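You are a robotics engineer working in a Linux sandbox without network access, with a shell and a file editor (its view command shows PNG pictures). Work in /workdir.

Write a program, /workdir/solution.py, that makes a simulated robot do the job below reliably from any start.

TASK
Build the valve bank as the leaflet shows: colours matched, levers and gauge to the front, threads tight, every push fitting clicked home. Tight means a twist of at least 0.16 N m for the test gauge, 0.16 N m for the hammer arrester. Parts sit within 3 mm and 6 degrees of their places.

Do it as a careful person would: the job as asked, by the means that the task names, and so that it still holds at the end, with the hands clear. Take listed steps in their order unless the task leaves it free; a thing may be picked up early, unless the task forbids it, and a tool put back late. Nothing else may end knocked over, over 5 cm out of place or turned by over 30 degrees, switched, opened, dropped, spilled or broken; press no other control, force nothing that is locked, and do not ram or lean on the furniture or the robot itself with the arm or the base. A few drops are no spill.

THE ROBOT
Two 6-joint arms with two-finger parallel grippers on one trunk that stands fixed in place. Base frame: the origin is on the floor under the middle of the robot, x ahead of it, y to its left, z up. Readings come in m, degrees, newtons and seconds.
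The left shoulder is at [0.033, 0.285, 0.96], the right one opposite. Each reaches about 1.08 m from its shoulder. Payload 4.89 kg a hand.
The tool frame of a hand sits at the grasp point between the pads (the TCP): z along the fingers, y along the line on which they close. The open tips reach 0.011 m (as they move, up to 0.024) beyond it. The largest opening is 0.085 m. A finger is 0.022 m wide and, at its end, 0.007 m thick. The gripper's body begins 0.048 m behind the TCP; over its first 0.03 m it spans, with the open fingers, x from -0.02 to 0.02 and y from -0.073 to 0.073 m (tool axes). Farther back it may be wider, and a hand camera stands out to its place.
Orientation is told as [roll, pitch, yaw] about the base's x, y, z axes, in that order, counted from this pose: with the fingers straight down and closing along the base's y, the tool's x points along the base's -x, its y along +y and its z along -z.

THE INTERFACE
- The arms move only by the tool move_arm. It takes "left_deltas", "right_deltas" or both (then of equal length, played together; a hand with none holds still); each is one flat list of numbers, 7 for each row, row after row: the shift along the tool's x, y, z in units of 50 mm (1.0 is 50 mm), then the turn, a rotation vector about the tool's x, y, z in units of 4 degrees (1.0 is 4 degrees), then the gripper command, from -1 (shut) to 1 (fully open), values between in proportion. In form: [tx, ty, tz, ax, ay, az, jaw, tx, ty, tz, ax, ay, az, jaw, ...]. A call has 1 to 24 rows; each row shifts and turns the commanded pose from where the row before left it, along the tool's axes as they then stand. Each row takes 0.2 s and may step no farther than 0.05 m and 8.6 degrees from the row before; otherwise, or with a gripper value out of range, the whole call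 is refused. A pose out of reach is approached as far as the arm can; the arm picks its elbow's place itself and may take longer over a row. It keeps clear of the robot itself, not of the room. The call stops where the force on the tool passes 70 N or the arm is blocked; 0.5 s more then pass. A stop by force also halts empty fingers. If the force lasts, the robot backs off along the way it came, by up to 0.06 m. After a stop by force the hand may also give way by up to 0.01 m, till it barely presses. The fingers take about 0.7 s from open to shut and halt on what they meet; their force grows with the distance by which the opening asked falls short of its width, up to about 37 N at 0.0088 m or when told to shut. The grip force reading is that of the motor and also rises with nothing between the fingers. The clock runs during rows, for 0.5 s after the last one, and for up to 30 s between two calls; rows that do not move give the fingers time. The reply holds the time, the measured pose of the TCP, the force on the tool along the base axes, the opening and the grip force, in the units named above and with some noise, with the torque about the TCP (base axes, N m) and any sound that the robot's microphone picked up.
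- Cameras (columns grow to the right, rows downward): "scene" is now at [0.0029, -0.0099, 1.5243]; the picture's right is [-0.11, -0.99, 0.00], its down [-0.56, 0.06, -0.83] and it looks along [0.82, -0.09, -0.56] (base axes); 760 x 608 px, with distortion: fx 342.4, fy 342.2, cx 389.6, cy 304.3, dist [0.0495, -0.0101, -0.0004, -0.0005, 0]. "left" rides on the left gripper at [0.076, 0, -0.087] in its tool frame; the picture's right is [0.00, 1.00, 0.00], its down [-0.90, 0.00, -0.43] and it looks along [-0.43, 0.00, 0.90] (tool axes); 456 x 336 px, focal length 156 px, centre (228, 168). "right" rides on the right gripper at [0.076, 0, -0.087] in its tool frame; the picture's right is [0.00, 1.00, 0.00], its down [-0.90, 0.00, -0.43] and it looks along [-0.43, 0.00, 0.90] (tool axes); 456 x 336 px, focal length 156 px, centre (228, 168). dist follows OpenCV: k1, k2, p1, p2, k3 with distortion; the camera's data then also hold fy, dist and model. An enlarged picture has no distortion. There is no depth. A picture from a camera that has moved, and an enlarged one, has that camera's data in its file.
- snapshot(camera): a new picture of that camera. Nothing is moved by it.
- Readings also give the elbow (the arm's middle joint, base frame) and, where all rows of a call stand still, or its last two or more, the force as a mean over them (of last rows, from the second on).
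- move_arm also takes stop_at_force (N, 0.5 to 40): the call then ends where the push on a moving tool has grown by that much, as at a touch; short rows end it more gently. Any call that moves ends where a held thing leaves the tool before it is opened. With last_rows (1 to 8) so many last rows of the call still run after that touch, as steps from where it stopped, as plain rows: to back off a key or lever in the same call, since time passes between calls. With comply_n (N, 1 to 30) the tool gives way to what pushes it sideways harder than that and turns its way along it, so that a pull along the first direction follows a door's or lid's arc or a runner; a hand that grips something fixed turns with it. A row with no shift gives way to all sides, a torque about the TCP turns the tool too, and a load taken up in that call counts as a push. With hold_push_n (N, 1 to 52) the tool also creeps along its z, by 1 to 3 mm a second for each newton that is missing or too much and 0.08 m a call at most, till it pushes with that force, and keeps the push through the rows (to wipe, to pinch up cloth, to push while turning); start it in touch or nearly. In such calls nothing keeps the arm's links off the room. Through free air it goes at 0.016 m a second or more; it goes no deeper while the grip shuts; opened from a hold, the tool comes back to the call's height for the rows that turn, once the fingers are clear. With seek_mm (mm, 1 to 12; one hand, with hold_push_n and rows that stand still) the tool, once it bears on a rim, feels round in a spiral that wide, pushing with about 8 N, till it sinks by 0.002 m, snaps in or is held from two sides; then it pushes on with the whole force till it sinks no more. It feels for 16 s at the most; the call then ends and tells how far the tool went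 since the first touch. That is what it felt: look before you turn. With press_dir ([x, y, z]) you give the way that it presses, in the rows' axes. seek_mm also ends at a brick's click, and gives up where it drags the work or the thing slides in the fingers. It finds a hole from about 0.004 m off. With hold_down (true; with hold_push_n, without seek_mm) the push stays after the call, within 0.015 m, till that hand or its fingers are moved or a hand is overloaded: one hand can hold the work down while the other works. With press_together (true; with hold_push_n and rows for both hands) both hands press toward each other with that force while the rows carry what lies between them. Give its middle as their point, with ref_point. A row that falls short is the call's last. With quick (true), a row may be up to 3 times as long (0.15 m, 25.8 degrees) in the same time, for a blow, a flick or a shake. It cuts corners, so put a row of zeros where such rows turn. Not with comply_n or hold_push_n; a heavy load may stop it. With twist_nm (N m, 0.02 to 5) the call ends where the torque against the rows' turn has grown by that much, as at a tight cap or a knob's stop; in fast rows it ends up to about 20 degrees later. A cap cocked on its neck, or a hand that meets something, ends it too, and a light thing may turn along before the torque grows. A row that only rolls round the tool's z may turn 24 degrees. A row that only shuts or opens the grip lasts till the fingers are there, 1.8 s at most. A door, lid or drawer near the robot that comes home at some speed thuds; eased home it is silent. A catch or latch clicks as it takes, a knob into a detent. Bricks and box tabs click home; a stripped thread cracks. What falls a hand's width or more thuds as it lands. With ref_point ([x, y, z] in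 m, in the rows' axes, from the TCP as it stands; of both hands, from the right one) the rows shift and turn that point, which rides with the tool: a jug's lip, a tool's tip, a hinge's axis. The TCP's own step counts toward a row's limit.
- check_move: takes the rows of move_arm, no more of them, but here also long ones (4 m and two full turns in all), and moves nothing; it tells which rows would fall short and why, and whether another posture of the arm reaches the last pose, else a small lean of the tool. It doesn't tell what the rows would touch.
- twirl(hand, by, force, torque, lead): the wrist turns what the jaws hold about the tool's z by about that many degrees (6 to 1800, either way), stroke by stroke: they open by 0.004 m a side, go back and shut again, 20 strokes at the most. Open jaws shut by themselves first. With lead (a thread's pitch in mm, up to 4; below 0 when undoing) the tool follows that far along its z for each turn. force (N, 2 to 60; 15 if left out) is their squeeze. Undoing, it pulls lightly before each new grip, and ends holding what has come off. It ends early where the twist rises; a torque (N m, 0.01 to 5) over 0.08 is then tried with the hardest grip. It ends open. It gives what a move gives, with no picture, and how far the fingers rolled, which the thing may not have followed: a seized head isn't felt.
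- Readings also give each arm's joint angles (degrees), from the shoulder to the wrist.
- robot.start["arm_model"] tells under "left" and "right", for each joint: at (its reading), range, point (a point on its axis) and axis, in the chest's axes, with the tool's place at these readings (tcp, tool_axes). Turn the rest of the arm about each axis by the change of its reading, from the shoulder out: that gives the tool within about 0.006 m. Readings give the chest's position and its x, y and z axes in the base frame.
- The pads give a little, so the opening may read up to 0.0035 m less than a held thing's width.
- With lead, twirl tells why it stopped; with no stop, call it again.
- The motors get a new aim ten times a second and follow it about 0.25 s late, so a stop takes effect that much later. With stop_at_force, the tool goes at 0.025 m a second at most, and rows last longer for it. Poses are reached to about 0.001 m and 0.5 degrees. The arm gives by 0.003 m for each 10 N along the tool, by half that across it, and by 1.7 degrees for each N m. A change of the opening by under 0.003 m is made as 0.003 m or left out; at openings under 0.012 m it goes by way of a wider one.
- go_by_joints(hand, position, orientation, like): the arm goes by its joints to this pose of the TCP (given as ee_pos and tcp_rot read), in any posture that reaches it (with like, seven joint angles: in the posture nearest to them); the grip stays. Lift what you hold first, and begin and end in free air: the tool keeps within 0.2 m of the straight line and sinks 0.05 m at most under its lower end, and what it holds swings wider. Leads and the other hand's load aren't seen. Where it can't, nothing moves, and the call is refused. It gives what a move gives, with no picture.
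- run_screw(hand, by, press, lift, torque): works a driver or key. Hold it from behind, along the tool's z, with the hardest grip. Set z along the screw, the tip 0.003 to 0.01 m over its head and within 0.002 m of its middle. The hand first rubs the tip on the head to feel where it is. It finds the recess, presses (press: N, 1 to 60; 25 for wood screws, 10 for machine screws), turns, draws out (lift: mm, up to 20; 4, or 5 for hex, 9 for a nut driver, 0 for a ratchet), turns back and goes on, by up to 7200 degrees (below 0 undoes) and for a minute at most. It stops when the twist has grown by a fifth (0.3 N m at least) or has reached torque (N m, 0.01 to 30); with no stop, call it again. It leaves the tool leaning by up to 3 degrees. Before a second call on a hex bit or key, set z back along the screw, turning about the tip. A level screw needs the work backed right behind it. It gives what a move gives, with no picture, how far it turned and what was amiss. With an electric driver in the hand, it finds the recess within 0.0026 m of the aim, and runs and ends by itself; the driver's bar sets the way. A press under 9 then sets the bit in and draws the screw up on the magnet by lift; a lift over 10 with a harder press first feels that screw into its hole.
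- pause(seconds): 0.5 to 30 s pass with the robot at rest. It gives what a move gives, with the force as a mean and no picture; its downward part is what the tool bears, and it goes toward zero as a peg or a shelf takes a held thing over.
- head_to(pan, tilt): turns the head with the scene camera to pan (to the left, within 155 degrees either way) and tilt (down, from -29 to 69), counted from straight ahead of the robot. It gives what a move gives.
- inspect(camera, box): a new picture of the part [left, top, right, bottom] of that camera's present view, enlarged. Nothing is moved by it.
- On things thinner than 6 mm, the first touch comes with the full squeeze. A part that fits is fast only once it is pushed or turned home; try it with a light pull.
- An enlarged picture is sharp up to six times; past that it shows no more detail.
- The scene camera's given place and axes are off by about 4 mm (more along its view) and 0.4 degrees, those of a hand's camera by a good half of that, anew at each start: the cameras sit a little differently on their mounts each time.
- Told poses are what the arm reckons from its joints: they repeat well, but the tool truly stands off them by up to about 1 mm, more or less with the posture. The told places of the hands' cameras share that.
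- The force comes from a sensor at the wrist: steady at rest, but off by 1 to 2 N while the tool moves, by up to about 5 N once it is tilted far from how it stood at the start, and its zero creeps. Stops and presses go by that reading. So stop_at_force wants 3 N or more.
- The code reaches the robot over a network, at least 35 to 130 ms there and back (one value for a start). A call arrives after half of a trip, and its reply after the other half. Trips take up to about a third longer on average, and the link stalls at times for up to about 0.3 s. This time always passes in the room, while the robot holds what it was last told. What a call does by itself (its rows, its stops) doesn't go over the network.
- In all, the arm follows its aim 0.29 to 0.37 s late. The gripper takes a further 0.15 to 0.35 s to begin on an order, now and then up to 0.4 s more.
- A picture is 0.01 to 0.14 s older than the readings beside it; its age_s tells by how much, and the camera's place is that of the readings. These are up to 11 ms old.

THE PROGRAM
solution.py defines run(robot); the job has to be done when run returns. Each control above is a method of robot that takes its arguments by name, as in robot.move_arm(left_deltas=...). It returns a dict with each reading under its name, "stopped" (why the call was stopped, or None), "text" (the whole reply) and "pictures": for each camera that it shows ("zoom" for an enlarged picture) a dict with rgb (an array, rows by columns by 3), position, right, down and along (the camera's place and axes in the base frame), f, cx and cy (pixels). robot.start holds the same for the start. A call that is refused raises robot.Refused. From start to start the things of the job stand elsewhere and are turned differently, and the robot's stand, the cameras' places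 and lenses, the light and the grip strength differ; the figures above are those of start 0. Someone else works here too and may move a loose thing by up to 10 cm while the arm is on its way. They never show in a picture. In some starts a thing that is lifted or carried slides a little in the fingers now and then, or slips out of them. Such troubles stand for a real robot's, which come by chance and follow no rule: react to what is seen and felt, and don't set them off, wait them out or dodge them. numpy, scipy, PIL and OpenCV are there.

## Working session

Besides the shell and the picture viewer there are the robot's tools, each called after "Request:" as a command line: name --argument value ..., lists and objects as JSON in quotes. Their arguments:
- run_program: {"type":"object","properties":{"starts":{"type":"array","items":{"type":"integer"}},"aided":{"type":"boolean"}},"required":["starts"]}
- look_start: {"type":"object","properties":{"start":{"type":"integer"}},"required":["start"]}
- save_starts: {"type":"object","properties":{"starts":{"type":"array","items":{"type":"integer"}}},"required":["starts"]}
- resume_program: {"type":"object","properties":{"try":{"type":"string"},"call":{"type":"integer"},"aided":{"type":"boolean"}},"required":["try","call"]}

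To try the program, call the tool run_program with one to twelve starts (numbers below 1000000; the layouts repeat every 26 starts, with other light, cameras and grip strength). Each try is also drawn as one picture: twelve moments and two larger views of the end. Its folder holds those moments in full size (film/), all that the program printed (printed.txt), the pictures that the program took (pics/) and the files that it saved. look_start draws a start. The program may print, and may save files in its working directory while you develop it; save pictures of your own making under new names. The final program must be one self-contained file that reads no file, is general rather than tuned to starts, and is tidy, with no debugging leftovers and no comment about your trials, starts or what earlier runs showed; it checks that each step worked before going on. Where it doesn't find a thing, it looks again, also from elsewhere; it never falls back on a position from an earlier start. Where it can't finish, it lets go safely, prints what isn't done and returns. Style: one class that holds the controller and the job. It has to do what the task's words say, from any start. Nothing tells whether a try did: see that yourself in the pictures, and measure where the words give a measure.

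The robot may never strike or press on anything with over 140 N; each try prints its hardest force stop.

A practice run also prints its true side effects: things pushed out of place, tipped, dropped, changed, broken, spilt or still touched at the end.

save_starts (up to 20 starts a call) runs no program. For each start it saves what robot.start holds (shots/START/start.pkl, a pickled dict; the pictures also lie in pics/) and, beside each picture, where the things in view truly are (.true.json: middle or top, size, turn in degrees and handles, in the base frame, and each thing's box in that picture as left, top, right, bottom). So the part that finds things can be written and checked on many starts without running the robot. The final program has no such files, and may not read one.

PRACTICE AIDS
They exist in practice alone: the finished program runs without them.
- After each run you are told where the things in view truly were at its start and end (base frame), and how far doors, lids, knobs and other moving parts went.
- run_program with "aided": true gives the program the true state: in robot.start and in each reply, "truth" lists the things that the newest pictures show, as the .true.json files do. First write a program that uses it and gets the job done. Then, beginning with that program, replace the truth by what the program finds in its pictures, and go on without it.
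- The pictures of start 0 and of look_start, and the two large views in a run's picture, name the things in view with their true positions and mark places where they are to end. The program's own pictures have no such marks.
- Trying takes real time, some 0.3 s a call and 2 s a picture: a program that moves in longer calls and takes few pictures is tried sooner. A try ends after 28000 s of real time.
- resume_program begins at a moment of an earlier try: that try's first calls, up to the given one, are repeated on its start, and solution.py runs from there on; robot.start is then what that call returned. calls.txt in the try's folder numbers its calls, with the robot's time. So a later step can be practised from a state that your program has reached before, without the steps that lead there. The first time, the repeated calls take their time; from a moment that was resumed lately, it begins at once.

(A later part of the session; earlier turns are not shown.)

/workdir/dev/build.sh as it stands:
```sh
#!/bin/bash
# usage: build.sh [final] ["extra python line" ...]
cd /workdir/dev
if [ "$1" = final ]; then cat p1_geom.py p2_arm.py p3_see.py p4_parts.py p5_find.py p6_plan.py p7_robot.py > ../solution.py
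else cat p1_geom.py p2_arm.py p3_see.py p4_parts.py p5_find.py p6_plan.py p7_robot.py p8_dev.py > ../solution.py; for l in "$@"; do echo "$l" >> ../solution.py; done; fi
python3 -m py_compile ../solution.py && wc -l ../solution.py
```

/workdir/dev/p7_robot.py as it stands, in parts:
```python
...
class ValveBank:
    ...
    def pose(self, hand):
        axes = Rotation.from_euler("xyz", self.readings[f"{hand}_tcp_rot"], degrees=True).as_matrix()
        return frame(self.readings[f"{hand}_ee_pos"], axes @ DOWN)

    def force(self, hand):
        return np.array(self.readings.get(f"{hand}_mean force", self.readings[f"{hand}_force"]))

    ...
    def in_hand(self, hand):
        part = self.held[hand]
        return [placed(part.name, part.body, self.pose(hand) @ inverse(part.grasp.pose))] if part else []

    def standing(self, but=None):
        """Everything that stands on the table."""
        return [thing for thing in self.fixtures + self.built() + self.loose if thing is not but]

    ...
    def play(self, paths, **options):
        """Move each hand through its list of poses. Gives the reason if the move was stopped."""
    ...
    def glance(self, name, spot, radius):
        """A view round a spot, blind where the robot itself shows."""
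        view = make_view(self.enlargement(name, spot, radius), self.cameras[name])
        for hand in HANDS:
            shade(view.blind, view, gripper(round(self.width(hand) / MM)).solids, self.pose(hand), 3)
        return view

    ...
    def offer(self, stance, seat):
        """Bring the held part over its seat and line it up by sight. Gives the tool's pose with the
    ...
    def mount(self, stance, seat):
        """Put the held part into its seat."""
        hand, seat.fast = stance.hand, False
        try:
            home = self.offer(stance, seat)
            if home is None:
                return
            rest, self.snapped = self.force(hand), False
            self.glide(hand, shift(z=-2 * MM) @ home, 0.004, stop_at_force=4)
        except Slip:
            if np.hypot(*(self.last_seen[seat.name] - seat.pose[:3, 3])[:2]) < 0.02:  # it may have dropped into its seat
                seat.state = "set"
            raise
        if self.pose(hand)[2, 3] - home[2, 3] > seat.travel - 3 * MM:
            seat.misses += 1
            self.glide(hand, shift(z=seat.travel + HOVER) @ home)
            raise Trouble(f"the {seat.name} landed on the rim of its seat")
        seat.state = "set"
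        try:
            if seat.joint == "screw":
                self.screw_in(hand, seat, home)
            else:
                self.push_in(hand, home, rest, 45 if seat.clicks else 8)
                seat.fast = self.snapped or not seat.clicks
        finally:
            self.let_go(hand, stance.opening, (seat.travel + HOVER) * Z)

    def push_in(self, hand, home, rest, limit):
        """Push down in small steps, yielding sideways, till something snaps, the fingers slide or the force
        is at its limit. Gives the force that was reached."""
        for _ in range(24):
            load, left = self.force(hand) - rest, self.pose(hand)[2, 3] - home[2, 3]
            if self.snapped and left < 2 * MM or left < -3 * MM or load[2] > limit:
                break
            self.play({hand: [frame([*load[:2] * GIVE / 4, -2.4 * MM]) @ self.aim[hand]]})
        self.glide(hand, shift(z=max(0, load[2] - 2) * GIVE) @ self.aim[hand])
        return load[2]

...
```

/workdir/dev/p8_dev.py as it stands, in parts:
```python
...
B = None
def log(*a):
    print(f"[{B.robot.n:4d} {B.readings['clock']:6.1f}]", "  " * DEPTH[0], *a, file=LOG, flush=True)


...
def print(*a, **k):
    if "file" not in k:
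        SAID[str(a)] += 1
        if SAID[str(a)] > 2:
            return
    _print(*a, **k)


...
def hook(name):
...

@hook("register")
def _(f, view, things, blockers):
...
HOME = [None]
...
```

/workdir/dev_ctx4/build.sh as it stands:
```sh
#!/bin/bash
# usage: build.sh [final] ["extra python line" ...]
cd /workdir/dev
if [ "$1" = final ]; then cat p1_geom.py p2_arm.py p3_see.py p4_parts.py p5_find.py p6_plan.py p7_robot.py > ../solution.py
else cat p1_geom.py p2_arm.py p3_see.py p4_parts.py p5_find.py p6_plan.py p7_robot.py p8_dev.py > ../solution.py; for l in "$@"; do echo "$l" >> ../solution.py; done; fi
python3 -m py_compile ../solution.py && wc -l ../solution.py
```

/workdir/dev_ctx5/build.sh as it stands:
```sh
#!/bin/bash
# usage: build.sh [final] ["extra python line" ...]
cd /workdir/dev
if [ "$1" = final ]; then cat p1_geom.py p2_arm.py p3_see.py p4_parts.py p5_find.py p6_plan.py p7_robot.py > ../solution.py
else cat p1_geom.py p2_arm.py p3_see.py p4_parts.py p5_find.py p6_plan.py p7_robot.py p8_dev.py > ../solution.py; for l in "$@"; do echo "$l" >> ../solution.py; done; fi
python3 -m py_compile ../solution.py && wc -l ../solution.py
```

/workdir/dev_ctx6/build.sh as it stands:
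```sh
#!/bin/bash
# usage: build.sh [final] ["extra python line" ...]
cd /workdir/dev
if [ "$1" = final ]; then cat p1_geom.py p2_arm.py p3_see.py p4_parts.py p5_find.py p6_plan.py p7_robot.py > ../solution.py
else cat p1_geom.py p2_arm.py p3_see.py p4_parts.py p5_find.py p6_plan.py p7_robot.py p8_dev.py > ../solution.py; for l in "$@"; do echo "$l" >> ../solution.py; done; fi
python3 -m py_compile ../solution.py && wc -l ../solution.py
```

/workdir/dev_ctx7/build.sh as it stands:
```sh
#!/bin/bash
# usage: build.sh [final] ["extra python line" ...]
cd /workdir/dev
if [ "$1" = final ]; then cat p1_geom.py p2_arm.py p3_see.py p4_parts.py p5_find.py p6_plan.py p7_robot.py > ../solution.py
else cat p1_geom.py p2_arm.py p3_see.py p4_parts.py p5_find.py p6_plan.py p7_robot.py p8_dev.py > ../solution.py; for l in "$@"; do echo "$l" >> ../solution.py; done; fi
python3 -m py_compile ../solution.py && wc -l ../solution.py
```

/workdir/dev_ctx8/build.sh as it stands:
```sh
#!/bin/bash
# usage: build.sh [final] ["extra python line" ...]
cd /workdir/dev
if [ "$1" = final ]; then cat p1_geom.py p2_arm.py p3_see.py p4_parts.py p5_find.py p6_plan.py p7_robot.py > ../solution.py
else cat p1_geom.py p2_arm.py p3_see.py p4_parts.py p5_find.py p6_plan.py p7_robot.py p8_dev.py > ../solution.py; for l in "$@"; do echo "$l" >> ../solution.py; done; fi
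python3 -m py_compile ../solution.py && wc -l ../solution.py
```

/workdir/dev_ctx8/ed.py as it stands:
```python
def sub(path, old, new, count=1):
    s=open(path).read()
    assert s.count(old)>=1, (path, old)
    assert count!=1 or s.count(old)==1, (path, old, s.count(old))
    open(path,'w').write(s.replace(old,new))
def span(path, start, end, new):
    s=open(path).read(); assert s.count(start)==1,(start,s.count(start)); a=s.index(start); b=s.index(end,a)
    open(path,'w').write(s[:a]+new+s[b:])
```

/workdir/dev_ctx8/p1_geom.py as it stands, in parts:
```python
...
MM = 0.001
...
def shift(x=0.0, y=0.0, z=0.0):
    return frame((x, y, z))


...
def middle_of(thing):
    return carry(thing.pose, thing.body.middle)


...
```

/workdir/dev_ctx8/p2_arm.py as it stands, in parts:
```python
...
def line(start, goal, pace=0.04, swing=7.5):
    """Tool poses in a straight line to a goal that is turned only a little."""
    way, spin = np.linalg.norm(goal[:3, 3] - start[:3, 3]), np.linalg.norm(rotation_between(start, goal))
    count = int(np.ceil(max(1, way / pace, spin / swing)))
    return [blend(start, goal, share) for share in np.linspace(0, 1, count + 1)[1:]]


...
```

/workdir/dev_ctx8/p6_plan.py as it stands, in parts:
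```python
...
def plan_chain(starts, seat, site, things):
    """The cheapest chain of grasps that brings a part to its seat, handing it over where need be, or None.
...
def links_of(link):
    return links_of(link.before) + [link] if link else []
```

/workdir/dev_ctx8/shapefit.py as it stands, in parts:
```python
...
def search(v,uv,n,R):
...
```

```bash
cd /workdir/runs; cat 035_*/log.txt 036_*/log.txt | grep -o "TROUBLE.*" | sed 's/red \|blue \|green \|yellow //' | sort | uniq -c | sort -rn; grep -c "landed on the rim" 035_*/log.txt 036_*/log.txt | grep -v ":0"; grep -h -B6 "landed on the rim" 035_*/log.txt 036_*/log.txt | grep "mount\|settled\|held\|register" | cut -c1-140
```

```text
     18 TROUBLE the valve is no longer where it was
     13 TROUBLE the valve can't be picked up
     10 TROUBLE the valve slipped out of the fingers
      9 TROUBLE the valve was not found
      5 TROUBLE the stop landed on the rim of its seat
      5 TROUBLE the cover landed on the rim of its seat
      3 TROUBLE the fingers did not shut properly on the cover
      2 TROUBLE the valve landed on the rim of its seat
      2 TROUBLE the stop slipped out of the fingers
      2 TROUBLE the cover is no longer where it was
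      1 TROUBLE the tube slipped out of the fingers
      1 TROUBLE the tube landed on the rim of its seat
      1 TROUBLE the stop is no longer where it was
      1 TROUBLE the fingers met something at the cover
      1 TROUBLE the fingers did not shut properly on the stop
      1 TROUBLE the arrester slipped out of the fingers
035_start156/log.txt:1
035_start162/log.txt:2
035_start163/log.txt:1
035_start165/log.txt:1
035_start166/log.txt:1
035_start167/log.txt:3
036_start179/log.txt:4
[ 631 1181.5]  mount <right w25 c0.0 lean0 roll3 op43> stop@[820, -40, 903]t0
[ 635 1189.0]    register [ 0.34 -1.43  1.2 ]
[ 635 1189.0]    register [ 0.09 -0.06 -0.13]
[ 635 1189.0]    held 0.89 0.89 0.88 tool axes: d[-0.47  0.45  1.07] r[0.05 0.48 0.  ] w 0.0243
[ 636 1191.7]    settled 1 d[ 0.79 -0.36  0.16] r[-0.18  0.12 -0.04]
[1172 2682.5]  mount <left w38 c0.3 lean8 roll90 op55> red valve@[816, 30, 822]t0
[1175 2687.7]    register [ 1.68  1.36 -1.01]
[1175 2687.7]    register [-0.22 -0.04  0.17]
[1175 2687.7]    held 0.39 0.41 0.67 tool axes: d[ 0.73 -1.01 -0.64] r[-1.52  0.15  0.12] w 0.0368
[1176 2690.5]    settled 1 d[0.65 0.03 0.14] r[ 0.05 -0.04 -0.04]
[1178 2692.9]  mount <left w38 c0.3 lean8 roll90 op55> red valve@[816, 30, 822]t0
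[1181 2694.7]    register [ 1.71  1.47 -1.15]
[1181 2694.7]    register [-0.18 -0.05  0.23]
[1181 2694.7]    held 0.67 0.67 0.66 tool axes: d[-0.27 -0.1   0.01] r[0.07 0.1  0.34] w 0.0368
[1182 2697.4]    settled 1 d[0.28 0.58 0.23] r[-0.04 -0.02  0.11]
[ 593 1090.8]  mount <right w25 c0.0 lean0 roll3 op43> stop@[819, -30, 903]t0
[ 596 1096.0]    register [-0.65  0.68 -0.77]
[ 596 1096.0]    register [ 0.07 -0.07 -0.05]
[ 596 1096.0]    held 0.83 0.84 0.83 tool axes: d[ 0.24 -0.1  -0.47] r[0.04 0.1  0.  ] w 0.0247
[ 597 1098.7]    settled 1 d[ 0.65 -0.39  0.52] r[-0.13  0.19 -0.27]
[ 399  754.7]  mount <left w16 c0.2 lean16 roll4 op34> blue tube@[820, 20, 869]t0
[ 403  762.7]    register [-1.1   0.72  0.1 ]
[ 403  762.7]    register [-0.33  0.05  0.05]
[ 403  762.7]    held 0.85 0.85 0.83 tool axes: d[-0.76 -0.32  1.42] r[-0.06 -0.31  0.02] w 0.0157
[ 404  765.2]    settled 1 d[-0.45  0.46 -0.45] r[-0.    0.1   0.08]
[ 573 1068.5]  mount <right w25 c0.0 lean0 roll-19 op43> cover@[820, -140, 857]t0
[ 576 1074.0]    register [-0.03  0.57 -0.64]
[ 576 1074.0]    register [ 0.53 -0.3  -0.5 ]
[ 576 1074.0]    held 0.78 0.79 0.78 tool axes: d[ 0.43  0.29 -0.26] r[0.11 0.72 0.  ] w 0.0241
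[ 577 1076.5]    settled 1 d[0.44 0.07 0.28] r[-0.36  0.11 -0.17]
[ 585 1112.4]  mount <right w25 c0.1 lean8 roll7 op43> stop@[820, 20, 903]t0
[ 589 1121.7]    register [ 0.36 -0.11  0.35]
[ 589 1121.7]    register [-0.16  0.06 -0.13]
[ 589 1121.7]    held 0.85 0.86 0.85 tool axes: d[ 0.9   0.36 -0.12] r[ 0.21 -0.05 -0.03] w 0.0248
[ 590 1124.5]    settled 1 d[ 0.45  0.37 -0.11] r[-0.1  -0.09 -0.2 ]
[ 619 1170.2]  mount <right w25 c0.0 lean0 roll3 op43> stop@[820, -40, 903]t0
[ 622 1174.3]    register [-0.02 -0.06 -0.15]
[ 622 1174.3]    register [-0.08  0.06 -0.2 ]
[ 622 1174.3]    held 0.81 0.81 0.82 tool axes: d[ 1.09  0.41 -0.45] r[-0.02  0.02 -0.  ] w 0.0248
[ 623 1177.3]    settled 1 d[ 0.09 -0.55  0.35] r[-0.09 -0.01 -0.22]
[ 625 1179.9]  mount <right w25 c0.0 lean0 roll3 op43> stop@[820, -40, 903]t0
[ 628 1181.9]    register [ 0.04  0.08 -0.24]
[ 628 1181.9]    register [-0.09  0.06 -0.18]
[ 628 1181.9]    held 0.85 0.86 0.84 tool axes: d[-0.19 -0.25 -0.12] r[ 0.24  0.01 -0.  ] w 0.0248
[ 629 1184.7]    settled 1 d[ 0.47  0.02 -0.52] r[ 0.17 -0.34 -0.21]
[ 590 1106.5]    register [ 1.06 -0.7  -0.24]
[ 590 1106.5]    register [0.08 0.05 0.01]
[ 590 1106.5]    held 0.82 0.82 0.81 tool axes: d[-0.37  0.62  0.82] r[-0.7   0.26  0.1 ] w 0.0248
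[ 591 1108.7]    settled 1 d[ 0.64 -0.11 -0.28] r[-0.28  0.05 -0.12]
[ 653 1223.0]  mount <right w25 c0.1 lean8 roll-32 op43> cover@[820, -90, 857]t0
[ 656 1227.7]    register [ 0.68 -0.79  0.32]
[ 656 1227.7]    register [ 0.3   0.03 -0.24]
[ 656 1227.7]    held 0.90 0.90 0.89 tool axes: d[-0.47  0.7   0.31] r[ 0.13 -0.13 -0.02] w 0.0248
[ 657 1230.1]    settled 1 d[-0.19  0.13 -0.24] r[ 0.17 -0.05  0.03]
[ 659 1232.2]  mount <right w25 c0.1 lean8 roll-32 op43> cover@[820, -90, 857]t0
[ 662 1234.2]    register [ 0.83 -1.18  0.42]
[ 662 1234.2]    register [ 0.31  0.02 -0.25]
[ 662 1234.2]    held 0.83 0.83 0.83 tool axes: d[0.08 0.16 0.11] r[-0.12  0.03  0.02] w 0.0248
[ 663 1236.6]    settled 1 d[ 0.06 -0.12  0.14] r[ 0.17 -0.02  0.02]
[ 665 1238.8]  mount <right w25 c0.1 lean8 roll-32 op43> cover@[820, -90, 857]t0
[ 668 1240.8]    register [ 0.68 -1.16  0.24]
[ 668 1240.8]    register [ 0.33  0.02 -0.28]
[ 668 1240.8]    held 0.86 0.86 0.86 tool axes: d[-0.42 -0.16 -0.07] r[-0.29  0.03  0.04] w 0.0248
[ 669 1243.1]    settled 1 d[ 0.45  0.57 -0.02] r[-0.07  0.22 -0.02]
```

```bash
cd /workdir/dev; cat > x6.txt <<'E'
def EXPERIMENT(B):
    seat = next(s for s in B.steps[4] if s.state == "empty")
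    hand = "right"
    holding = Record(hand=hand, grasp=B.held[hand].grasp, cost=0)
    stance = links_of(plan_chain([holding], seat, B.site[:3, 3], B.standing()))[0].stance
    home = B.offer(stance, seat)
    rest = B.force(hand)
    HOME[0] = hand, home, rest
    entered = shift(z=seat.travel - 5 * MM) @ home
    B.play({hand: line(B.aim[hand], entered, MM) + line(entered, shift(z=-2 * MM) @ home, 4 * MM)}, stop_at_force=4)
    log(B.readings["text"][:600])
    B.glance(hand, middle_of(B.in_hand(hand)[0]), 0.03); B.glance("scene", middle_of(B.in_hand(hand)[0]), 0.03)
    B.push_in(hand, home, rest, 8)
    HOME[0] = hand, home, rest
    B.glance(hand, middle_of(B.in_hand(hand)[0]), 0.03)
    for i in range(8):
        B.play({hand: [shift(z=MM) @ B.aim[hand]]})
E
./build.sh 'RESUME="/workdir/runs/036_start179/st/0586.pkl"' "$(cat x6.txt)"
```

```text
2239 ../solution.py
```

Request:
resume_program --try "036_start179" --call 586

```text
start 179: the program ran to its end; ended at 1123 s after 20 calls; force stops 0; side effects: mf cover2 is still touched; picture: runs/038_start179/film.png
truly, at the start (base frame, m): collet cover middle [0.895, -0.158, 0.747], turned -180.0 degrees; collet cover middle [0.849, -0.539, 0.747], turned 51.0 degrees; collet cover middle [0.748, -0.497, 0.747], turned -145.0 degrees; collet cover middle [0.896, -0.013, 0.747], turned -143.0 degrees; red handled valve middle [0.848, 0.279, 0.767], turned -102.0 degrees; red line tube middle [0.813, 0.364, 0.791], turned -103.0 degrees; end stop middle [0.698, -0.151, 0.753], turned -129.0 degrees; blue handled valve middle [0.748, 0.304, 0.766], turned 21.0 degrees; blue line tube middle [0.949, 0.332, 0.791], turned -103.0 degrees; end stop middle [0.832, -0.588, 0.753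], turned -102.0 degrees; green handled valve middle [0.921, 0.236, 0.782], turned -103.0 degrees; green line tube middle [0.745, 0.381, 0.791], turned -103.0 degrees; end stop middle [0.684, -0.263, 0.753], turned 83.0 degrees; yellow handled valve middle [0.785, 0.268, 0.782], turned -103.0 degrees; yellow line tube middle [0.881, 0.348, 0.791], turned -103.0 degrees; end stop middle [0.754, -0.55, 0.753], turned 33.0 degrees
truly, at the end (base frame, m): collet cover middle [0.895, -0.158, 0.747], turned -180.0 degrees; collet cover middle [0.821, 0.03, 0.857], turned 74.0 degrees; collet cover middle [0.821, -0.03, 0.886], turned -80.0 degrees; collet cover middle [0.896, -0.013, 0.747], turned -143.0 degrees; red handled valve middle [0.815, 0.03, 0.822], turned -90.0 degrees; red line tube middle [0.82, 0.03, 0.87], turned -119.0 degrees; end stop middle [0.698, -0.151, 0.753], turned -129.0 degrees; blue handled valve middle [0.815, -0.03, 0.822], turned -90.0 degrees; blue line tube middle [0.82, -0.03, 0.87], turned -127.0 degrees; end stop middle [0.832, -0.588, 0.753], turned -102.0 degrees; green handled valve middle [0.814, -0.09, 0.822], turned -90.0 degrees; green line tube middle [0.819, -0.09, 0.87], turned -145.0 degrees; end stop middle [0.684, -0.263, 0.753], turned 83.0 degrees; yellow handled valve middle [0.815, -0.15, 0.822], turned -90.0 degrees; yellow line tube middle [0.82, -0.15, 0.87], turned -135.0 degrees; test gauge middle [0.82, 0.102, 0.822], turned -91.0 degrees
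```

```bash
cd /workdir/runs/038_start179; cut -c1-200 log.txt; ls pics | tail -12
```

```text
[ 586 1098.0]  plan (0s) [<right w25 c1.1>]
[ 590 1106.7]  register [ 1.06 -0.79 -0.21]
[ 590 1106.7]  register [0.06 0.05 0.04]
[ 590 1106.7]  held 0.86 0.86 0.85 tool axes: d[-0.3   0.67  0.59] r[-0.54  0.32  0.07] w 0.0248
[ 591 1109.1]  settled 1 d[ 0.4  -0.36  0.68] r[ 0.12 -0.02  0.13]
[ 592 1109.1]  !! stopped in row 16 (right hand): the force on the tool changed by as much as was asked; the commanded pose now  | heard None
[ 592 1113.0]    d[ 0.7  -0.26 28.98] r[ 0.12 -0.02  0.13] F [-0.3  0.1  0.4] M [0.08, -0.15, -0.02] w 0.0248
[ 592 1113.0]  clock: 1113.0
left_ee_pos: [0.4476, 0.4064, 1.3023]
left_tcp_rot: [0.3, 0.1, 0.0]
left_force: [0.3, -0.4, 0.9]
left_moment: [0.06, 0.05, 0.0]
left_gripper_width: 0.0853
left_finger_force: 0.1
left_joint angles: [-18.0, -12.1, 0.0, 76.6, 64.5, 90.3, -18.0]
left_elbow: [-0.023, 0.3861, 1.3759]
right_ee_pos: [0.8177, -0.0327, 0.9076]
right_tcp_rot: [-0.5, -8.4, 44.9]
right_force: [-1.3, -0.3, 0.7]
right_moment: [0.08, -0.15, -0.02]
right_gripper_width: 0.0248
right_finger_force: 45.1
right_joint angles: [17.0, 50.3, 0.0, 54.2, 112.2, 86.5, -27.6]
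right_elbow: [0.3701, -0.3179, 1.2318]
right joint
[ 594 1113.0]  push d[ 0.7  -0.26 28.98] r[ 0.12 -0.02  0.13] F [-0.3  0.1  0.4]
[ 594 1113.0]  push_in right @[817.0, -32.4, 878.6] z[0.11, 0.09, -0.99] [-1.0, -0.4, 0.3] 8
[ 595 1114.0]      d[ 0.6  -0.26 28.98] r[ 0.12 -0.02  0.13] F [-0.5 -0.7  3.3] M [0.15, -0.1, 0.0] w 0.0248
[ 596 1114.9]      d[ 0.6  -0.26 28.88] r[ 0.19 -0.09  0.13] F [-1.6 -0.9  8.3] M [0.11, -0.08, 0.0] w 0.0248
[ 597 1115.7]      d[ 0.7  -0.26 28.88] r[ 0.12 -0.02  0.13] F [-0.3 -0.5  3.1] M [0.12, -0.08, -0.01] w 0.0248
[ 599 1116.7]    d[ 0.7  -0.26 28.78] r[ 0.12 -0.02  0.13] F [ 0.  -0.1  2.2] M [0.1, -0.12, -0.01] w 0.0248
[ 600 1117.5]    d[ 0.6  -0.26 28.78] r[ 0.12 -0.02  0.13] F [ 0.  -0.3 -0.1] M [0.14, -0.16, -0.01] w 0.0248
[ 601 1118.4]    d[ 0.7  -0.26 28.88] r[ 0.12 -0.02  0.13] F [ 0.2 -0.3 -2.7] M [0.13, -0.16, -0.01] w 0.0248
[ 602 1119.3]    d[ 0.8  -0.26 28.88] r[ 0.12 -0.02  0.13] F [-0.4 -0.6 -5.5] M [0.11, -0.18, -0.01] w 0.0248
[ 603 1120.2]    d[ 0.9  -0.16 28.98] r[0.05 0.05 0.13] F [-1.  -0.5 -8.2] M [0.07, -0.22, -0.01] w 0.0248
[ 604 1121.0]    d[ 0.8  -0.16 29.08] r[-0.02 -0.16  0.11] F [  2.   -0.8 -11.8] M [0.1, -0.22, -0.01] w 0.0248
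[ 605 1121.9]    d[ 1.1  -0.16 29.28] r[-0.02 -0.02  0.12] F [  0.4  -0.8 -13.9] M [0.02, -0.18, -0.01] w 0.0248
[ 606 1122.8]    d[ 1.1  -0.06 29.58] r[-0.16 -0.16  0.09] F [  1.4  -0.8 -17.2] M [-0.04, -0.27, -0.02] w 0.0248
641_zoom.json
641_zoom.png
642_zoom.json
642_zoom.png
645_zoom.json
645_zoom.png
646_zoom.json
646_zoom.png
650_zoom.json
650_zoom.png
```

```bash
cd /workdir/runs/038_start179/pics; python3 -c "
import cv2,numpy as np
ims=[cv2.resize(cv2.imread(f'{n}_zoom.png'),(600,450)) for n in (645,646,650,641)]
cv2.imwrite('/workdir/pics/m.png',np.vstack([np.hstack(ims[:2]),np.hstack(ims[2:])]))"
```

```text
(no output)
```

View /workdir/pics/m.png

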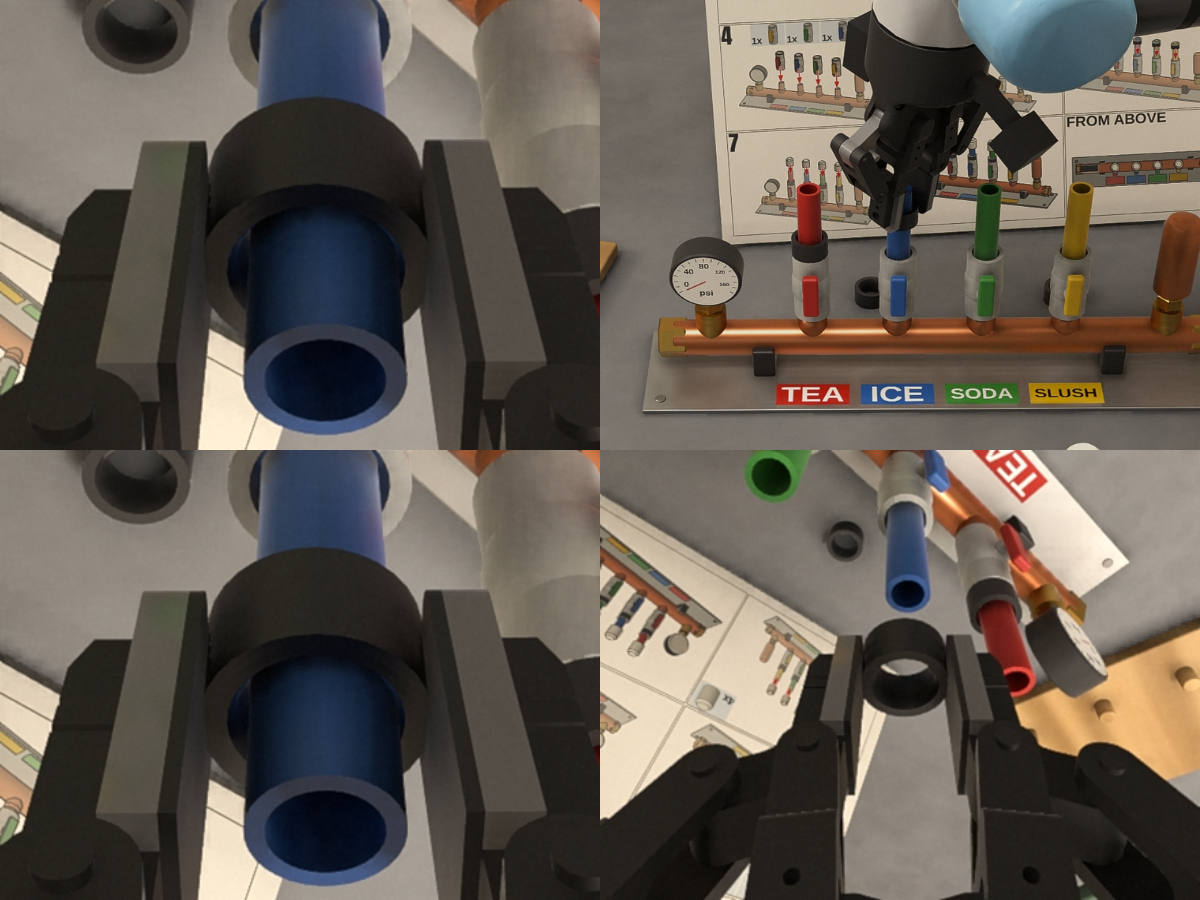

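```bash
cd /workdir/runs; python3 - <<'E'
import glob,re
n=0
for f in sorted(glob.glob('0[23]*_start*/log.txt')):
    L=open(f).read().split('\n'); name=None
    for i,l in enumerate(L):
        m=re.search(r'mount <.*> (.*)@',l)
        if m: name=m.group(1); ml=l
        m=re.search(r' push d\[([^\]]*)\]',l)
        if m and name=='cover':
            n+=1
            z=float(m.group(1).split()[2])
            if z>2.5:
                print(f,ml[15:70],z)
                for k in L[i+2:i+12]:
                    if 'fetch' in k: break
                    if 'register' not in k: print('     ',k[:140])
print(n)
E
```

```text
027_start113/log.txt mount <right w25 c0.1 lean8 roll-17 op43> cover@[821, - 12.08
      [ 523  904.1]        d[0.25 0.07 9.18] r[-0.19 -0.22 -0.12] F [ 0.2 -0.2 -0.1] M [0.14, -0.01, 0.02] w 0.0244
      [ 524  905.0]        d[0.45 0.27 7.48] r[-0.15 -0.08 -0.11] F [-2.4 -0.8  1.1] M [0.15, 0.1, 0.01] w 0.0244
      [ 525  905.9]        d[0.35 0.17 4.38] r[-0.19 -0.22 -0.12] F [ 0.1 -0.3  0.3] M [0.15, 0.0, 0.02] w 0.0244
      [ 526  906.8]        d[0.35 0.37 2.58] r[-0.19 -0.22 -0.12] F [ 0.4 -0.5  0.3] M [0.15, 0.03, 0.04] w 0.0244
      [ 527  907.7]        d[0.25 0.27 1.08] r[-0.1  -0.17 -0.11] F [ 0.2 -0.2  1.8] M [0.13, -0.03, 0.03] w 0.0244
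      [ 528  908.6]        d[0.45 0.07 0.98] r[ 0.    0.24 -0.07] F [-0.1 -0.5  6.8] M [0.13, 0.1, 0.03] w 0.0244
      [ 529  909.5]        d[0.45 0.17 0.88] r[ 0.09  0.29 -0.05] F [-1.5 -0.8 11.1] M [0.14, 0.14, 0.03] w 0.0244
      [ 530  910.4]        d[0.45 0.17 0.88] r[ 0.09  0.29 -0.05] F [-0.2 -0.5  3.9] M [0.19, 0.04, 0.03] w 0.0244
      [ 532  913.7]  check cover@[821, -101, 857]t0
027_start117/log.txt mount <right w25 c0.1 lean8 roll-25 op43> cover@[821, 1 25.84
      [ 571  995.5]        d[ 0.31  0.21 25.74] r[ 0.05 -0.01 -0.15] F [-0.6  0.1  3.8] M [-0.05, 0.1, -0.04] w 0.0248
      [ 572  996.4]        d[ 0.31  0.21 25.74] r[-0.02 -0.08 -0.16] F [-1.3 -0.4  8.8] M [-0.06, 0.15, -0.02] w 0.0248
      [ 573  997.4]        d[ 0.31  0.21 25.64] r[ 0.05 -0.01 -0.15] F [-0.4  0.5  2.8] M [-0.07, 0.06, -0.04] w 0.0248
      [ 575 1000.4]  check cover@[821, 10, 857]t0
      [ 577 1000.4]    check 2 0.85 d[0.05 0.44 0.36] r[-0.17  0.23 -0.  ]
030_start120/log.txt mount <left w25 c0.0 lean0 roll-15 op43> cover@[820, 80 27.47
      [ 493  901.9]        d[ 0.43 -0.08 25.47] r[ 0.2  -0.06 -0.11] F [-0.3  0.   0.1] M [-0.02, 0.0, 0.01] w 0.0248
      [ 494  902.8]        d[ 0.33 -0.18 22.67] r[ 0.2  -0.06 -0.11] F [-0.2 -0.5  0.2] M [0.05, -0.01, 0.01] w 0.0248
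      [ 495  903.7]        d[ 0.33  0.02 20.47] r[ 0.2  -0.06 -0.11] F [ 0.1 -0.4 -0.3] M [0.03, 0.0, 0.0] w 0.0248
      [ 496  904.7]        d[ 0.23  0.02 18.57] r[ 0.2  -0.06 -0.11] F [-0.4 -0.5  0. ] M [0.06, -0.06, -0.01] w 0.0248
      [ 497  905.6]        d[ 0.13 -0.08 15.57] r[ 0.2  -0.06 -0.11] F [-0.2 -0.3  1. ] M [0.09, -0.01, 0.0] w 0.0248
      [ 498  906.6]        d[ 0.33 -0.28 13.47] r[ 0.2  -0.06 -0.11] F [-0.5 -0.4  0.9] M [0.04, -0.05, 0.01] w 0.0248
      [ 499  907.5]        d[ 0.33 -0.08 10.97] r[ 0.2  -0.06 -0.11] F [-0.6 -1.2  0.5] M [0.16, -0.07, 0.02] w 0.0248
      [ 500  908.4]        d[ 0.23 -0.38  9.57] r[ 0.34 -0.02 -0.11] F [-1.3  1.1  2.2] M [0.26, -0.07, 0.0] w 0.0248
      [ 501  909.4]        d[ 0.13 -0.28  7.67] r[ 0.34 -0.02 -0.11] F [-0.5  0.5  2.9] M [0.15, 0.02, 0.0] w 0.0248
      [ 502  910.3]        d[ 0.33 -0.28  4.57] r[ 0.34 -0.02 -0.11] F [-0.5  0.6  2.2] M [0.02, -0.07, 0.0] w 0.0248
035_start165/log.txt mount <left w25 c0.1 lean8 roll-16 op43> cover@[821, 80 4.05
      [ 498  913.7]        d[0.52 0.39 1.75] r[-0.32  0.08 -0.13] F [-0.6  0.2 -0.6] M [-0.01, 0.02, 0.0] w 0.0248
      [ 499  914.7]        d[0.22 0.69 1.15] r[-0.24  0.03 -0.11] F [-0.3  0.2  2.3] M [0.06, 0.03, 0.0] w 0.0248
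      [ 500  915.6]        d[0.22 0.69 1.05] r[-0.37 -0.01 -0.13] F [-1.4  0.7  7.2] M [0.02, 0.09, -0.01] w 0.0248
      [ 501  916.5]        d[0.22 0.69 0.95] r[-0.37 -0.01 -0.13] F [-1.8  0.7 10.3] M [0.02, 0.13, -0.01] w 0.0248
      [ 502  917.5]        d[0.22 0.59 0.95] r[-0.37 -0.01 -0.13] F [-0.2  0.2  3.5] M [0.02, 0.07, -0.01] w 0.0248
      [ 504  921.4]  check cover@[821, 80, 857]t0
      [ 506  921.4]    check 2 0.84 d[ 0.55 -0.12  0.45] r[-0.31  0.89 -0.  ]
035_start165/log.txt mount <right w25 c0.1 lean8 roll-24 op43> cover@[820, 2 47.78
      [ 524  962.2]        d[-0.01  0.04 47.78] r[ 0.04 -0.06 -0.02] F [ 0.1 -0.2  4.4] M [0.06, 0.17, 0.04] w 0.0245
      [ 525  963.1]        d[-0.01  0.14 47.58] r[ 0.11 -0.13 -0.02] F [-0.8 -0.7  9. ] M [0.1, 0.17, 0.05] w 0.0245
      [ 526  964.0]        d[ 0.09  0.24 47.48] r[-0.03  0.01 -0.02] F [ 0.2 -0.2  3.2] M [0.06, 0.15, 0.05] w 0.0245
      [ 528  967.1]  check cover@[820, 20, 857]t0
      [ 530  967.1]    check 2 0.79 d[ 0.24 -0.19  0.54] r[0.21 0.15 0.  ]
036_start169/log.txt mount <right w25 c0.3 lean8 roll-21 op43> cover@[820, 7 13.09
      [ 524 1002.9]        d[ 0.52  0.22 10.79] r[-0.08 -0.02 -0.25] F [-0.4 -0.8  0.1] M [0.03, 0.06, -0.01] w 0.0248
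      [ 525 1003.8]        d[0.52 0.22 8.09] r[-0.08 -0.02 -0.25] F [ 0.  -0.5  0.2] M [-0.01, 0.08, 0.0] w 0.0248
      [ 526 1004.8]        d[ 0.52 -0.08  5.89] r[-0.08 -0.02 -0.25] F [-0.1 -0.4 -0.3] M [-0.02, 0.06, -0.01] w 0.0248
      [ 527 1005.7]        d[0.42 0.12 3.19] r[-0.15 -0.09 -0.26] F [-0.1 -0.3  0. ] M [-0.05, 0.06, 0.01] w 0.0248
      [ 528 1006.7]        d[0.52 0.22 1.19] r[-0.08 -0.02 -0.25] F [ 0.  -0.1  1. ] M [-0.05, 0.09, 0.0] w 0.0248
      [ 529 1007.6]        d[0.52 0.22 1.19] r[-0.01 -0.1  -0.25] F [-0.4 -0.3  5.6] M [-0.08, 0.14, 0.0] w 0.0248
      [ 530 1008.5]        d[0.52 0.22 1.09] r[-0.01 -0.1  -0.25] F [-1.2 -0.5  8.7] M [-0.08, 0.15, -0.01] w 0.0248
      [ 531 1009.5]        d[0.52 0.22 1.09] r[-0.01 -0.1  -0.25] F [-0.3 -0.2  4. ] M [-0.07, 0.12, -0.01] w 0.0248
      [ 533 1012.6]  check cover@[820, 70, 857]t0
202
```

```bash
cd /workdir/dev; cat > /tmp/e.py <<'E'
import sys; sys.path.insert(0,'/workdir/dev')
from ed import *
P='p7_robot.py'
sub(P,'''> seat.travel - 3 * MM:
            seat.misses''','''> seat.travel - 3 * MM and self.comes_free(hand, rest):
            seat.misses''')
sub(P,'''    def push_in(self, hand''','''    def comes_free(self, hand, rest):
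        """Try with a light pull whether the held part only rests on its seat, rather than binding in it."""
        for _ in range(5):
            self.play({hand: [shift(z=0.6 * MM) @ self.aim[hand]]})
            if (self.force(hand) - rest)[2] < -2.5:
                return False
        return True

    def push_in(self, hand''')
sub('p8_dev.py','''@hook("register")''','''@hook("comes_free")
def _(f, self, hand, rest):
    HOME[0] = hand, self.pose(hand), rest
    try:
        out = f(self, hand, rest)
    finally:
        HOME[0] = None
    log("FREE" if out else "BOUND")
    return out


@hook("register")''')
E
python3 /tmp/e.py; ./build.sh 'RESUME="/workdir/runs/036_start179/st/0586.pkl"'; cd ../runs; for r in 036_start176 036_start178; do grep -B12 -A8 "TROUBLE the fingers" $r/log.txt | grep -v "register\|plan (\|find_missing" | cut -c1-150; echo ======; done
```

```text
2241 ../solution.py
[ 460  884.4]    check 2 0.79 d[ 0.08 -0.64  0.44] r[0.04 0.34 0.  ]
[ 460  884.4]  fetch cover@[819, 20, 857]t0
[ 460  884.4]    examine [0.792, -0.299, 0.747]
[ 465  899.6]      found (0s of 1) [cover@[792, -299, 747]t0 tr1.48]
[ 465  899.6]    pick <right w25 c0.1 lean8 roll7 op43> cover@[792, -299, 747]t0 tr1.48
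[ 467  905.2]      pre 0.87 d[-0.05  0.2   0.16] r[-0.03  0.09 -0.05]
[ 468  906.4]      settled 1 d[-0.28 -0.26  0.33] r[ 0.03 -0.27 -0.19]
[ 470  910.1]      shut 0.0
[ 472  913.0]      TROUBLE the fingers did not shut properly on the cover
[ 472  913.0]  fetch cover@[819, -40, 857]t0
[ 472  913.0]    examine [0.709, -0.205, 0.747]
[ 476  921.0]      found (0s of 1) [cover@[709, -206, 747]t0 tr1.49]
[ 476  921.0]    pick <right w25 c0.1 lean8 roll3 op43> cover@[709, -206, 747]t0 tr1.49
[ 478  927.6]      pre 0.87 d[-0.03  0.26  0.18] r[-0.04  0.01  0.04]
[ 479  928.9]      settled 1 d[-0.06 -0.2   0.38] r[-0.12 -0.05 -0.03]
[ 480  928.9]      !! stopped in row 2 (right hand): the force on the tool changed by as much as was asked; the commanded pose now l | heard None
[ 481  932.2]      TROUBLE the fingers met something at the cover
[ 481  932.2]  fetch cover@[819, -100, 857]t0
[ 481  932.2]    examine [0.889, -0.181, 0.747]
[ 485  940.1]      found (0s of 1) [cover@[889, -181, 747]t0 tr1.45]
[ 485  940.1]    pick <right w25 c0.1 lean0 roll-28 op43> cover@[889, -181, 747]t0 tr1.45
[ 487  944.4]      pre 0.87 d[0.26 0.17 0.2 ] r[-0.18  0.08 -0.02]
[ 488  945.7]      settled 1 d[ 0.09 -0.1   0.33] r[ 0.2  -0.1   0.12]
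======
[ 629 1324.9]    check 2 0.82 d[0.18 0.58 0.15] r[0.24 0.53 0.  ]
[ 629 1324.9]  fetch cover@[820, 60, 857]t0
[ 629 1324.9]    examine [0.698, -0.257, 0.747]
[ 633 1336.0]      found (0s of 1) [cover@[698, -257, 748]t0 tr1.48]
[ 633 1336.0]    pick <right w25 c0.1 lean8 roll6 op43> cover@[698, -257, 748]t0 tr1.48
[ 635 1341.6]      pre 0.88 d[-0.24  0.03 -0.09] r[-0.05  0.13  0.01]
[ 636 1343.0]      settled 1 d[ 0.07 -0.04  0.27] r[-0.22 -0.12 -0.19]
[ 638 1346.8]      shut 0.0
[ 640 1350.0]      TROUBLE the fingers did not shut properly on the cover
[ 640 1350.0]  fetch cover@[820, 0, 857]t0
[ 640 1350.0]    examine [0.826, -0.245, 0.747]
[ 644 1358.2]      found (0s of 1) [cover@[826, -244, 748]t0 tr1.46]
[ 644 1358.2]    pick <right w25 c0.1 lean8 roll7 op43> cover@[826, -244, 748]t0 tr1.46
[ 646 1363.7]      pre 0.89 d[-0.   -0.06 -0.08] r[-0.07  0.17  0.05]
[ 647 1365.1]      settled 1 d[-0.26  0.29 -0.27] r[ 0.18 -0.27  0.14]
======
```

Request:
resume_program --try "036_start179" --call 586

```text
start 179: the program ran to its end; ended at 1517 s after 230 calls; force stops 0; side effects: none; picture: runs/039_start179/film.png
truly, at the start (base frame, m): collet cover middle [0.895, -0.158, 0.747], turned -180.0 degrees; collet cover middle [0.849, -0.539, 0.747], turned 51.0 degrees; collet cover middle [0.748, -0.497, 0.747], turned -145.0 degrees; collet cover middle [0.896, -0.013, 0.747], turned -143.0 degrees; red handled valve middle [0.848, 0.279, 0.767], turned -102.0 degrees; red line tube middle [0.813, 0.364, 0.791], turned -103.0 degrees; end stop middle [0.698, -0.151, 0.753], turned -129.0 degrees; blue handled valve middle [0.748, 0.304, 0.766], turned 21.0 degrees; blue line tube middle [0.949, 0.332, 0.791], turned -103.0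 degrees; end stop middle [0.832, -0.588, 0.753], turned -102.0 degrees; green handled valve middle [0.921, 0.236, 0.782], turned -103.0 degrees; green line tube middle [0.745, 0.381, 0.791], turned -103.0 degrees; end stop middle [0.684, -0.263, 0.753], turned 83.0 degrees; yellow handled valve middle [0.785, 0.268, 0.782], turned -103.0 degrees; yellow line tube middle [0.881, 0.348, 0.791], turned -103.0 degrees; end stop middle [0.754, -0.55, 0.753], turned 33.0 degrees
truly, at the end (base frame, m): collet cover middle [0.82, -0.15, 0.857], turned -63.0 degrees; collet cover middle [0.821, 0.03, 0.857], turned 74.0 degrees; collet cover middle [0.821, -0.03, 0.857], turned -80.0 degrees; collet cover middle [0.819, -0.09, 0.857], turned -180.0 degrees; red handled valve middle [0.815, 0.03, 0.822], turned -90.0 degrees; red line tube middle [0.82, 0.03, 0.87], turned -119.0 degrees; end stop middle [0.82, 0.03, 0.903], turned 90.0 degrees; blue handled valve middle [0.815, -0.03, 0.822], turned -90.0 degrees; blue line tube middle [0.82, -0.03, 0.87], turned -127.0 degrees; end stop middle [0.82, -0.091, 0.903], turned -61.0 degrees; green handled valve middle [0.815, -0.09, 0.822], turned -90.0 degrees; green line tube middle [0.82, -0.09, 0.87], turned -145.0 degrees; end stop middle [0.82, -0.03, 0.903], turned 96.0 degrees; yellow handled valve middle [0.815, -0.15, 0.822], turned -90.0 degrees; yellow line tube middle [0.82, -0.15, 0.87], turned -135.0 degrees; end stop middle [0.82, -0.15, 0.903], turned 69.0 degrees
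Trying again, as the cover is no longer where it was.
Trying again, as the cover landed on the rim of its seat.
Trying again, as the stop slipped out of the fingers.
calls 816 clock 1517.4 real 582
```

```bash
cd /workdir/runs/039_start179; head -32 log.txt | cut -c1-160; grep -B7 "FREE\|BOUND" log.txt | tail -n +9 | cut -c1-140
```

```text
[ 586 1098.0]  plan (0s) [<right w25 c1.1>]
[ 586 1098.0]  mount <right w25 c0.1 lean8 roll-28 op43> cover@[821, -30, 857]t0
[ 590 1106.8]    register [ 1.11 -0.98 -0.28]
[ 590 1106.8]    register [0.06 0.04 0.04]
[ 590 1106.8]    held 0.83 0.83 0.82 tool axes: d[-0.6   0.65  0.87] r[-0.31  0.13  0.04] w 0.0248
[ 591 1109.2]    settled 1 d[ 0.35 -0.11 -0.55] r[ 0.09 -0.04 -0.04]
[ 592 1109.2]    !! stopped in row 16 (right hand): the force on the tool changed by as much as was asked; the commanded pose now  | heard None
[ 592 1113.5]    touch d[ 0.95 -0.01  1.85] r[ 0.09 -0.04 -0.04] F [-0.2 -0.1  0.9]
[ 592 1113.5]    push d[ 0.95 -0.01 -0.15] r[ 0.09 -0.04 -0.04] F [-0.2 -0.1  0.9]
[ 592 1113.5]    push_in right @[816.9, -32.5, 878.9] z[0.1, 0.1, -0.99] [-1.0, -0.8, -0.1] 8
[ 593 1114.4]        d[ 0.95 -0.01 -0.15] r[ 0.09 -0.04 -0.04] F [-0.3  0.   4.2] M [0.07, -0.07, 0.02] w 0.0248
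[ 594 1115.2]        d[ 0.95 -0.01 -0.15] r[ 0.02 -0.11 -0.05] F [-1.7 -0.7  9. ] M [0.07, -0.08, 0.03] w 0.0248
[ 595 1116.1]        d[ 0.95 -0.01 -0.15] r[ 0.02 -0.11 -0.05] F [-0.8 -0.5  4.2] M [0.14, -0.12, 0.02] w 0.0248
[ 597 1119.2]  check cover@[821, -30, 857]t0
[ 599 1119.2]    register [ 0.87 -0.88 -0.47]
[ 599 1119.2]    register [ 0.03  0.04 -0.01]
[ 599 1119.2]    check 2 0.82 d[ 0.51 -0.41  0.67] r[ 0.01  0.18 -0.  ]
[ 599 1119.2]  fetch cover@[820, -90, 857]t0
[ 599 1119.2]    find_missing cover
[ 599 1119.2]    examine [0.897, -0.013, 0.747]
[ 603 1128.7]      found (1s of 1) [cover@[895, -13, 747]t0 tr1.42]
[ 603 1128.7]    plan (1s) [<right w25 c3.1>]
[ 603 1128.7]    pick <right w25 c0.6 lean8 roll150 op43> cover@[895, -13, 747]t0 tr1.42
[ 605 1135.7]      TROUBLE the cover is no longer where it was
[ 605 1135.7]  fetch cover@[820, -150, 857]t0
[ 605 1135.7]    find_missing cover
[ 605 1135.7]    examine [0.895, -0.158, 0.747]
[ 611 1151.9]      found (1s of 1) [cover@[894, -157, 747]t0 tr1.29]
[ 611 1151.9]    plan (1s) [<right w25 c2.3>]
[ 611 1151.9]    pick <right w25 c0.2 lean8 roll77 op43> cover@[894, -157, 747]t0 tr1.29
[ 614 1163.4]      pre 0.91 d[-0.2 -0.3  0.1] r[-0.13 -0.02 -0.18]
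[ 615 1164.6]      settled 1 d[-0.44 -0.31  0.48] r[-0.05  0.03  0.07]
```

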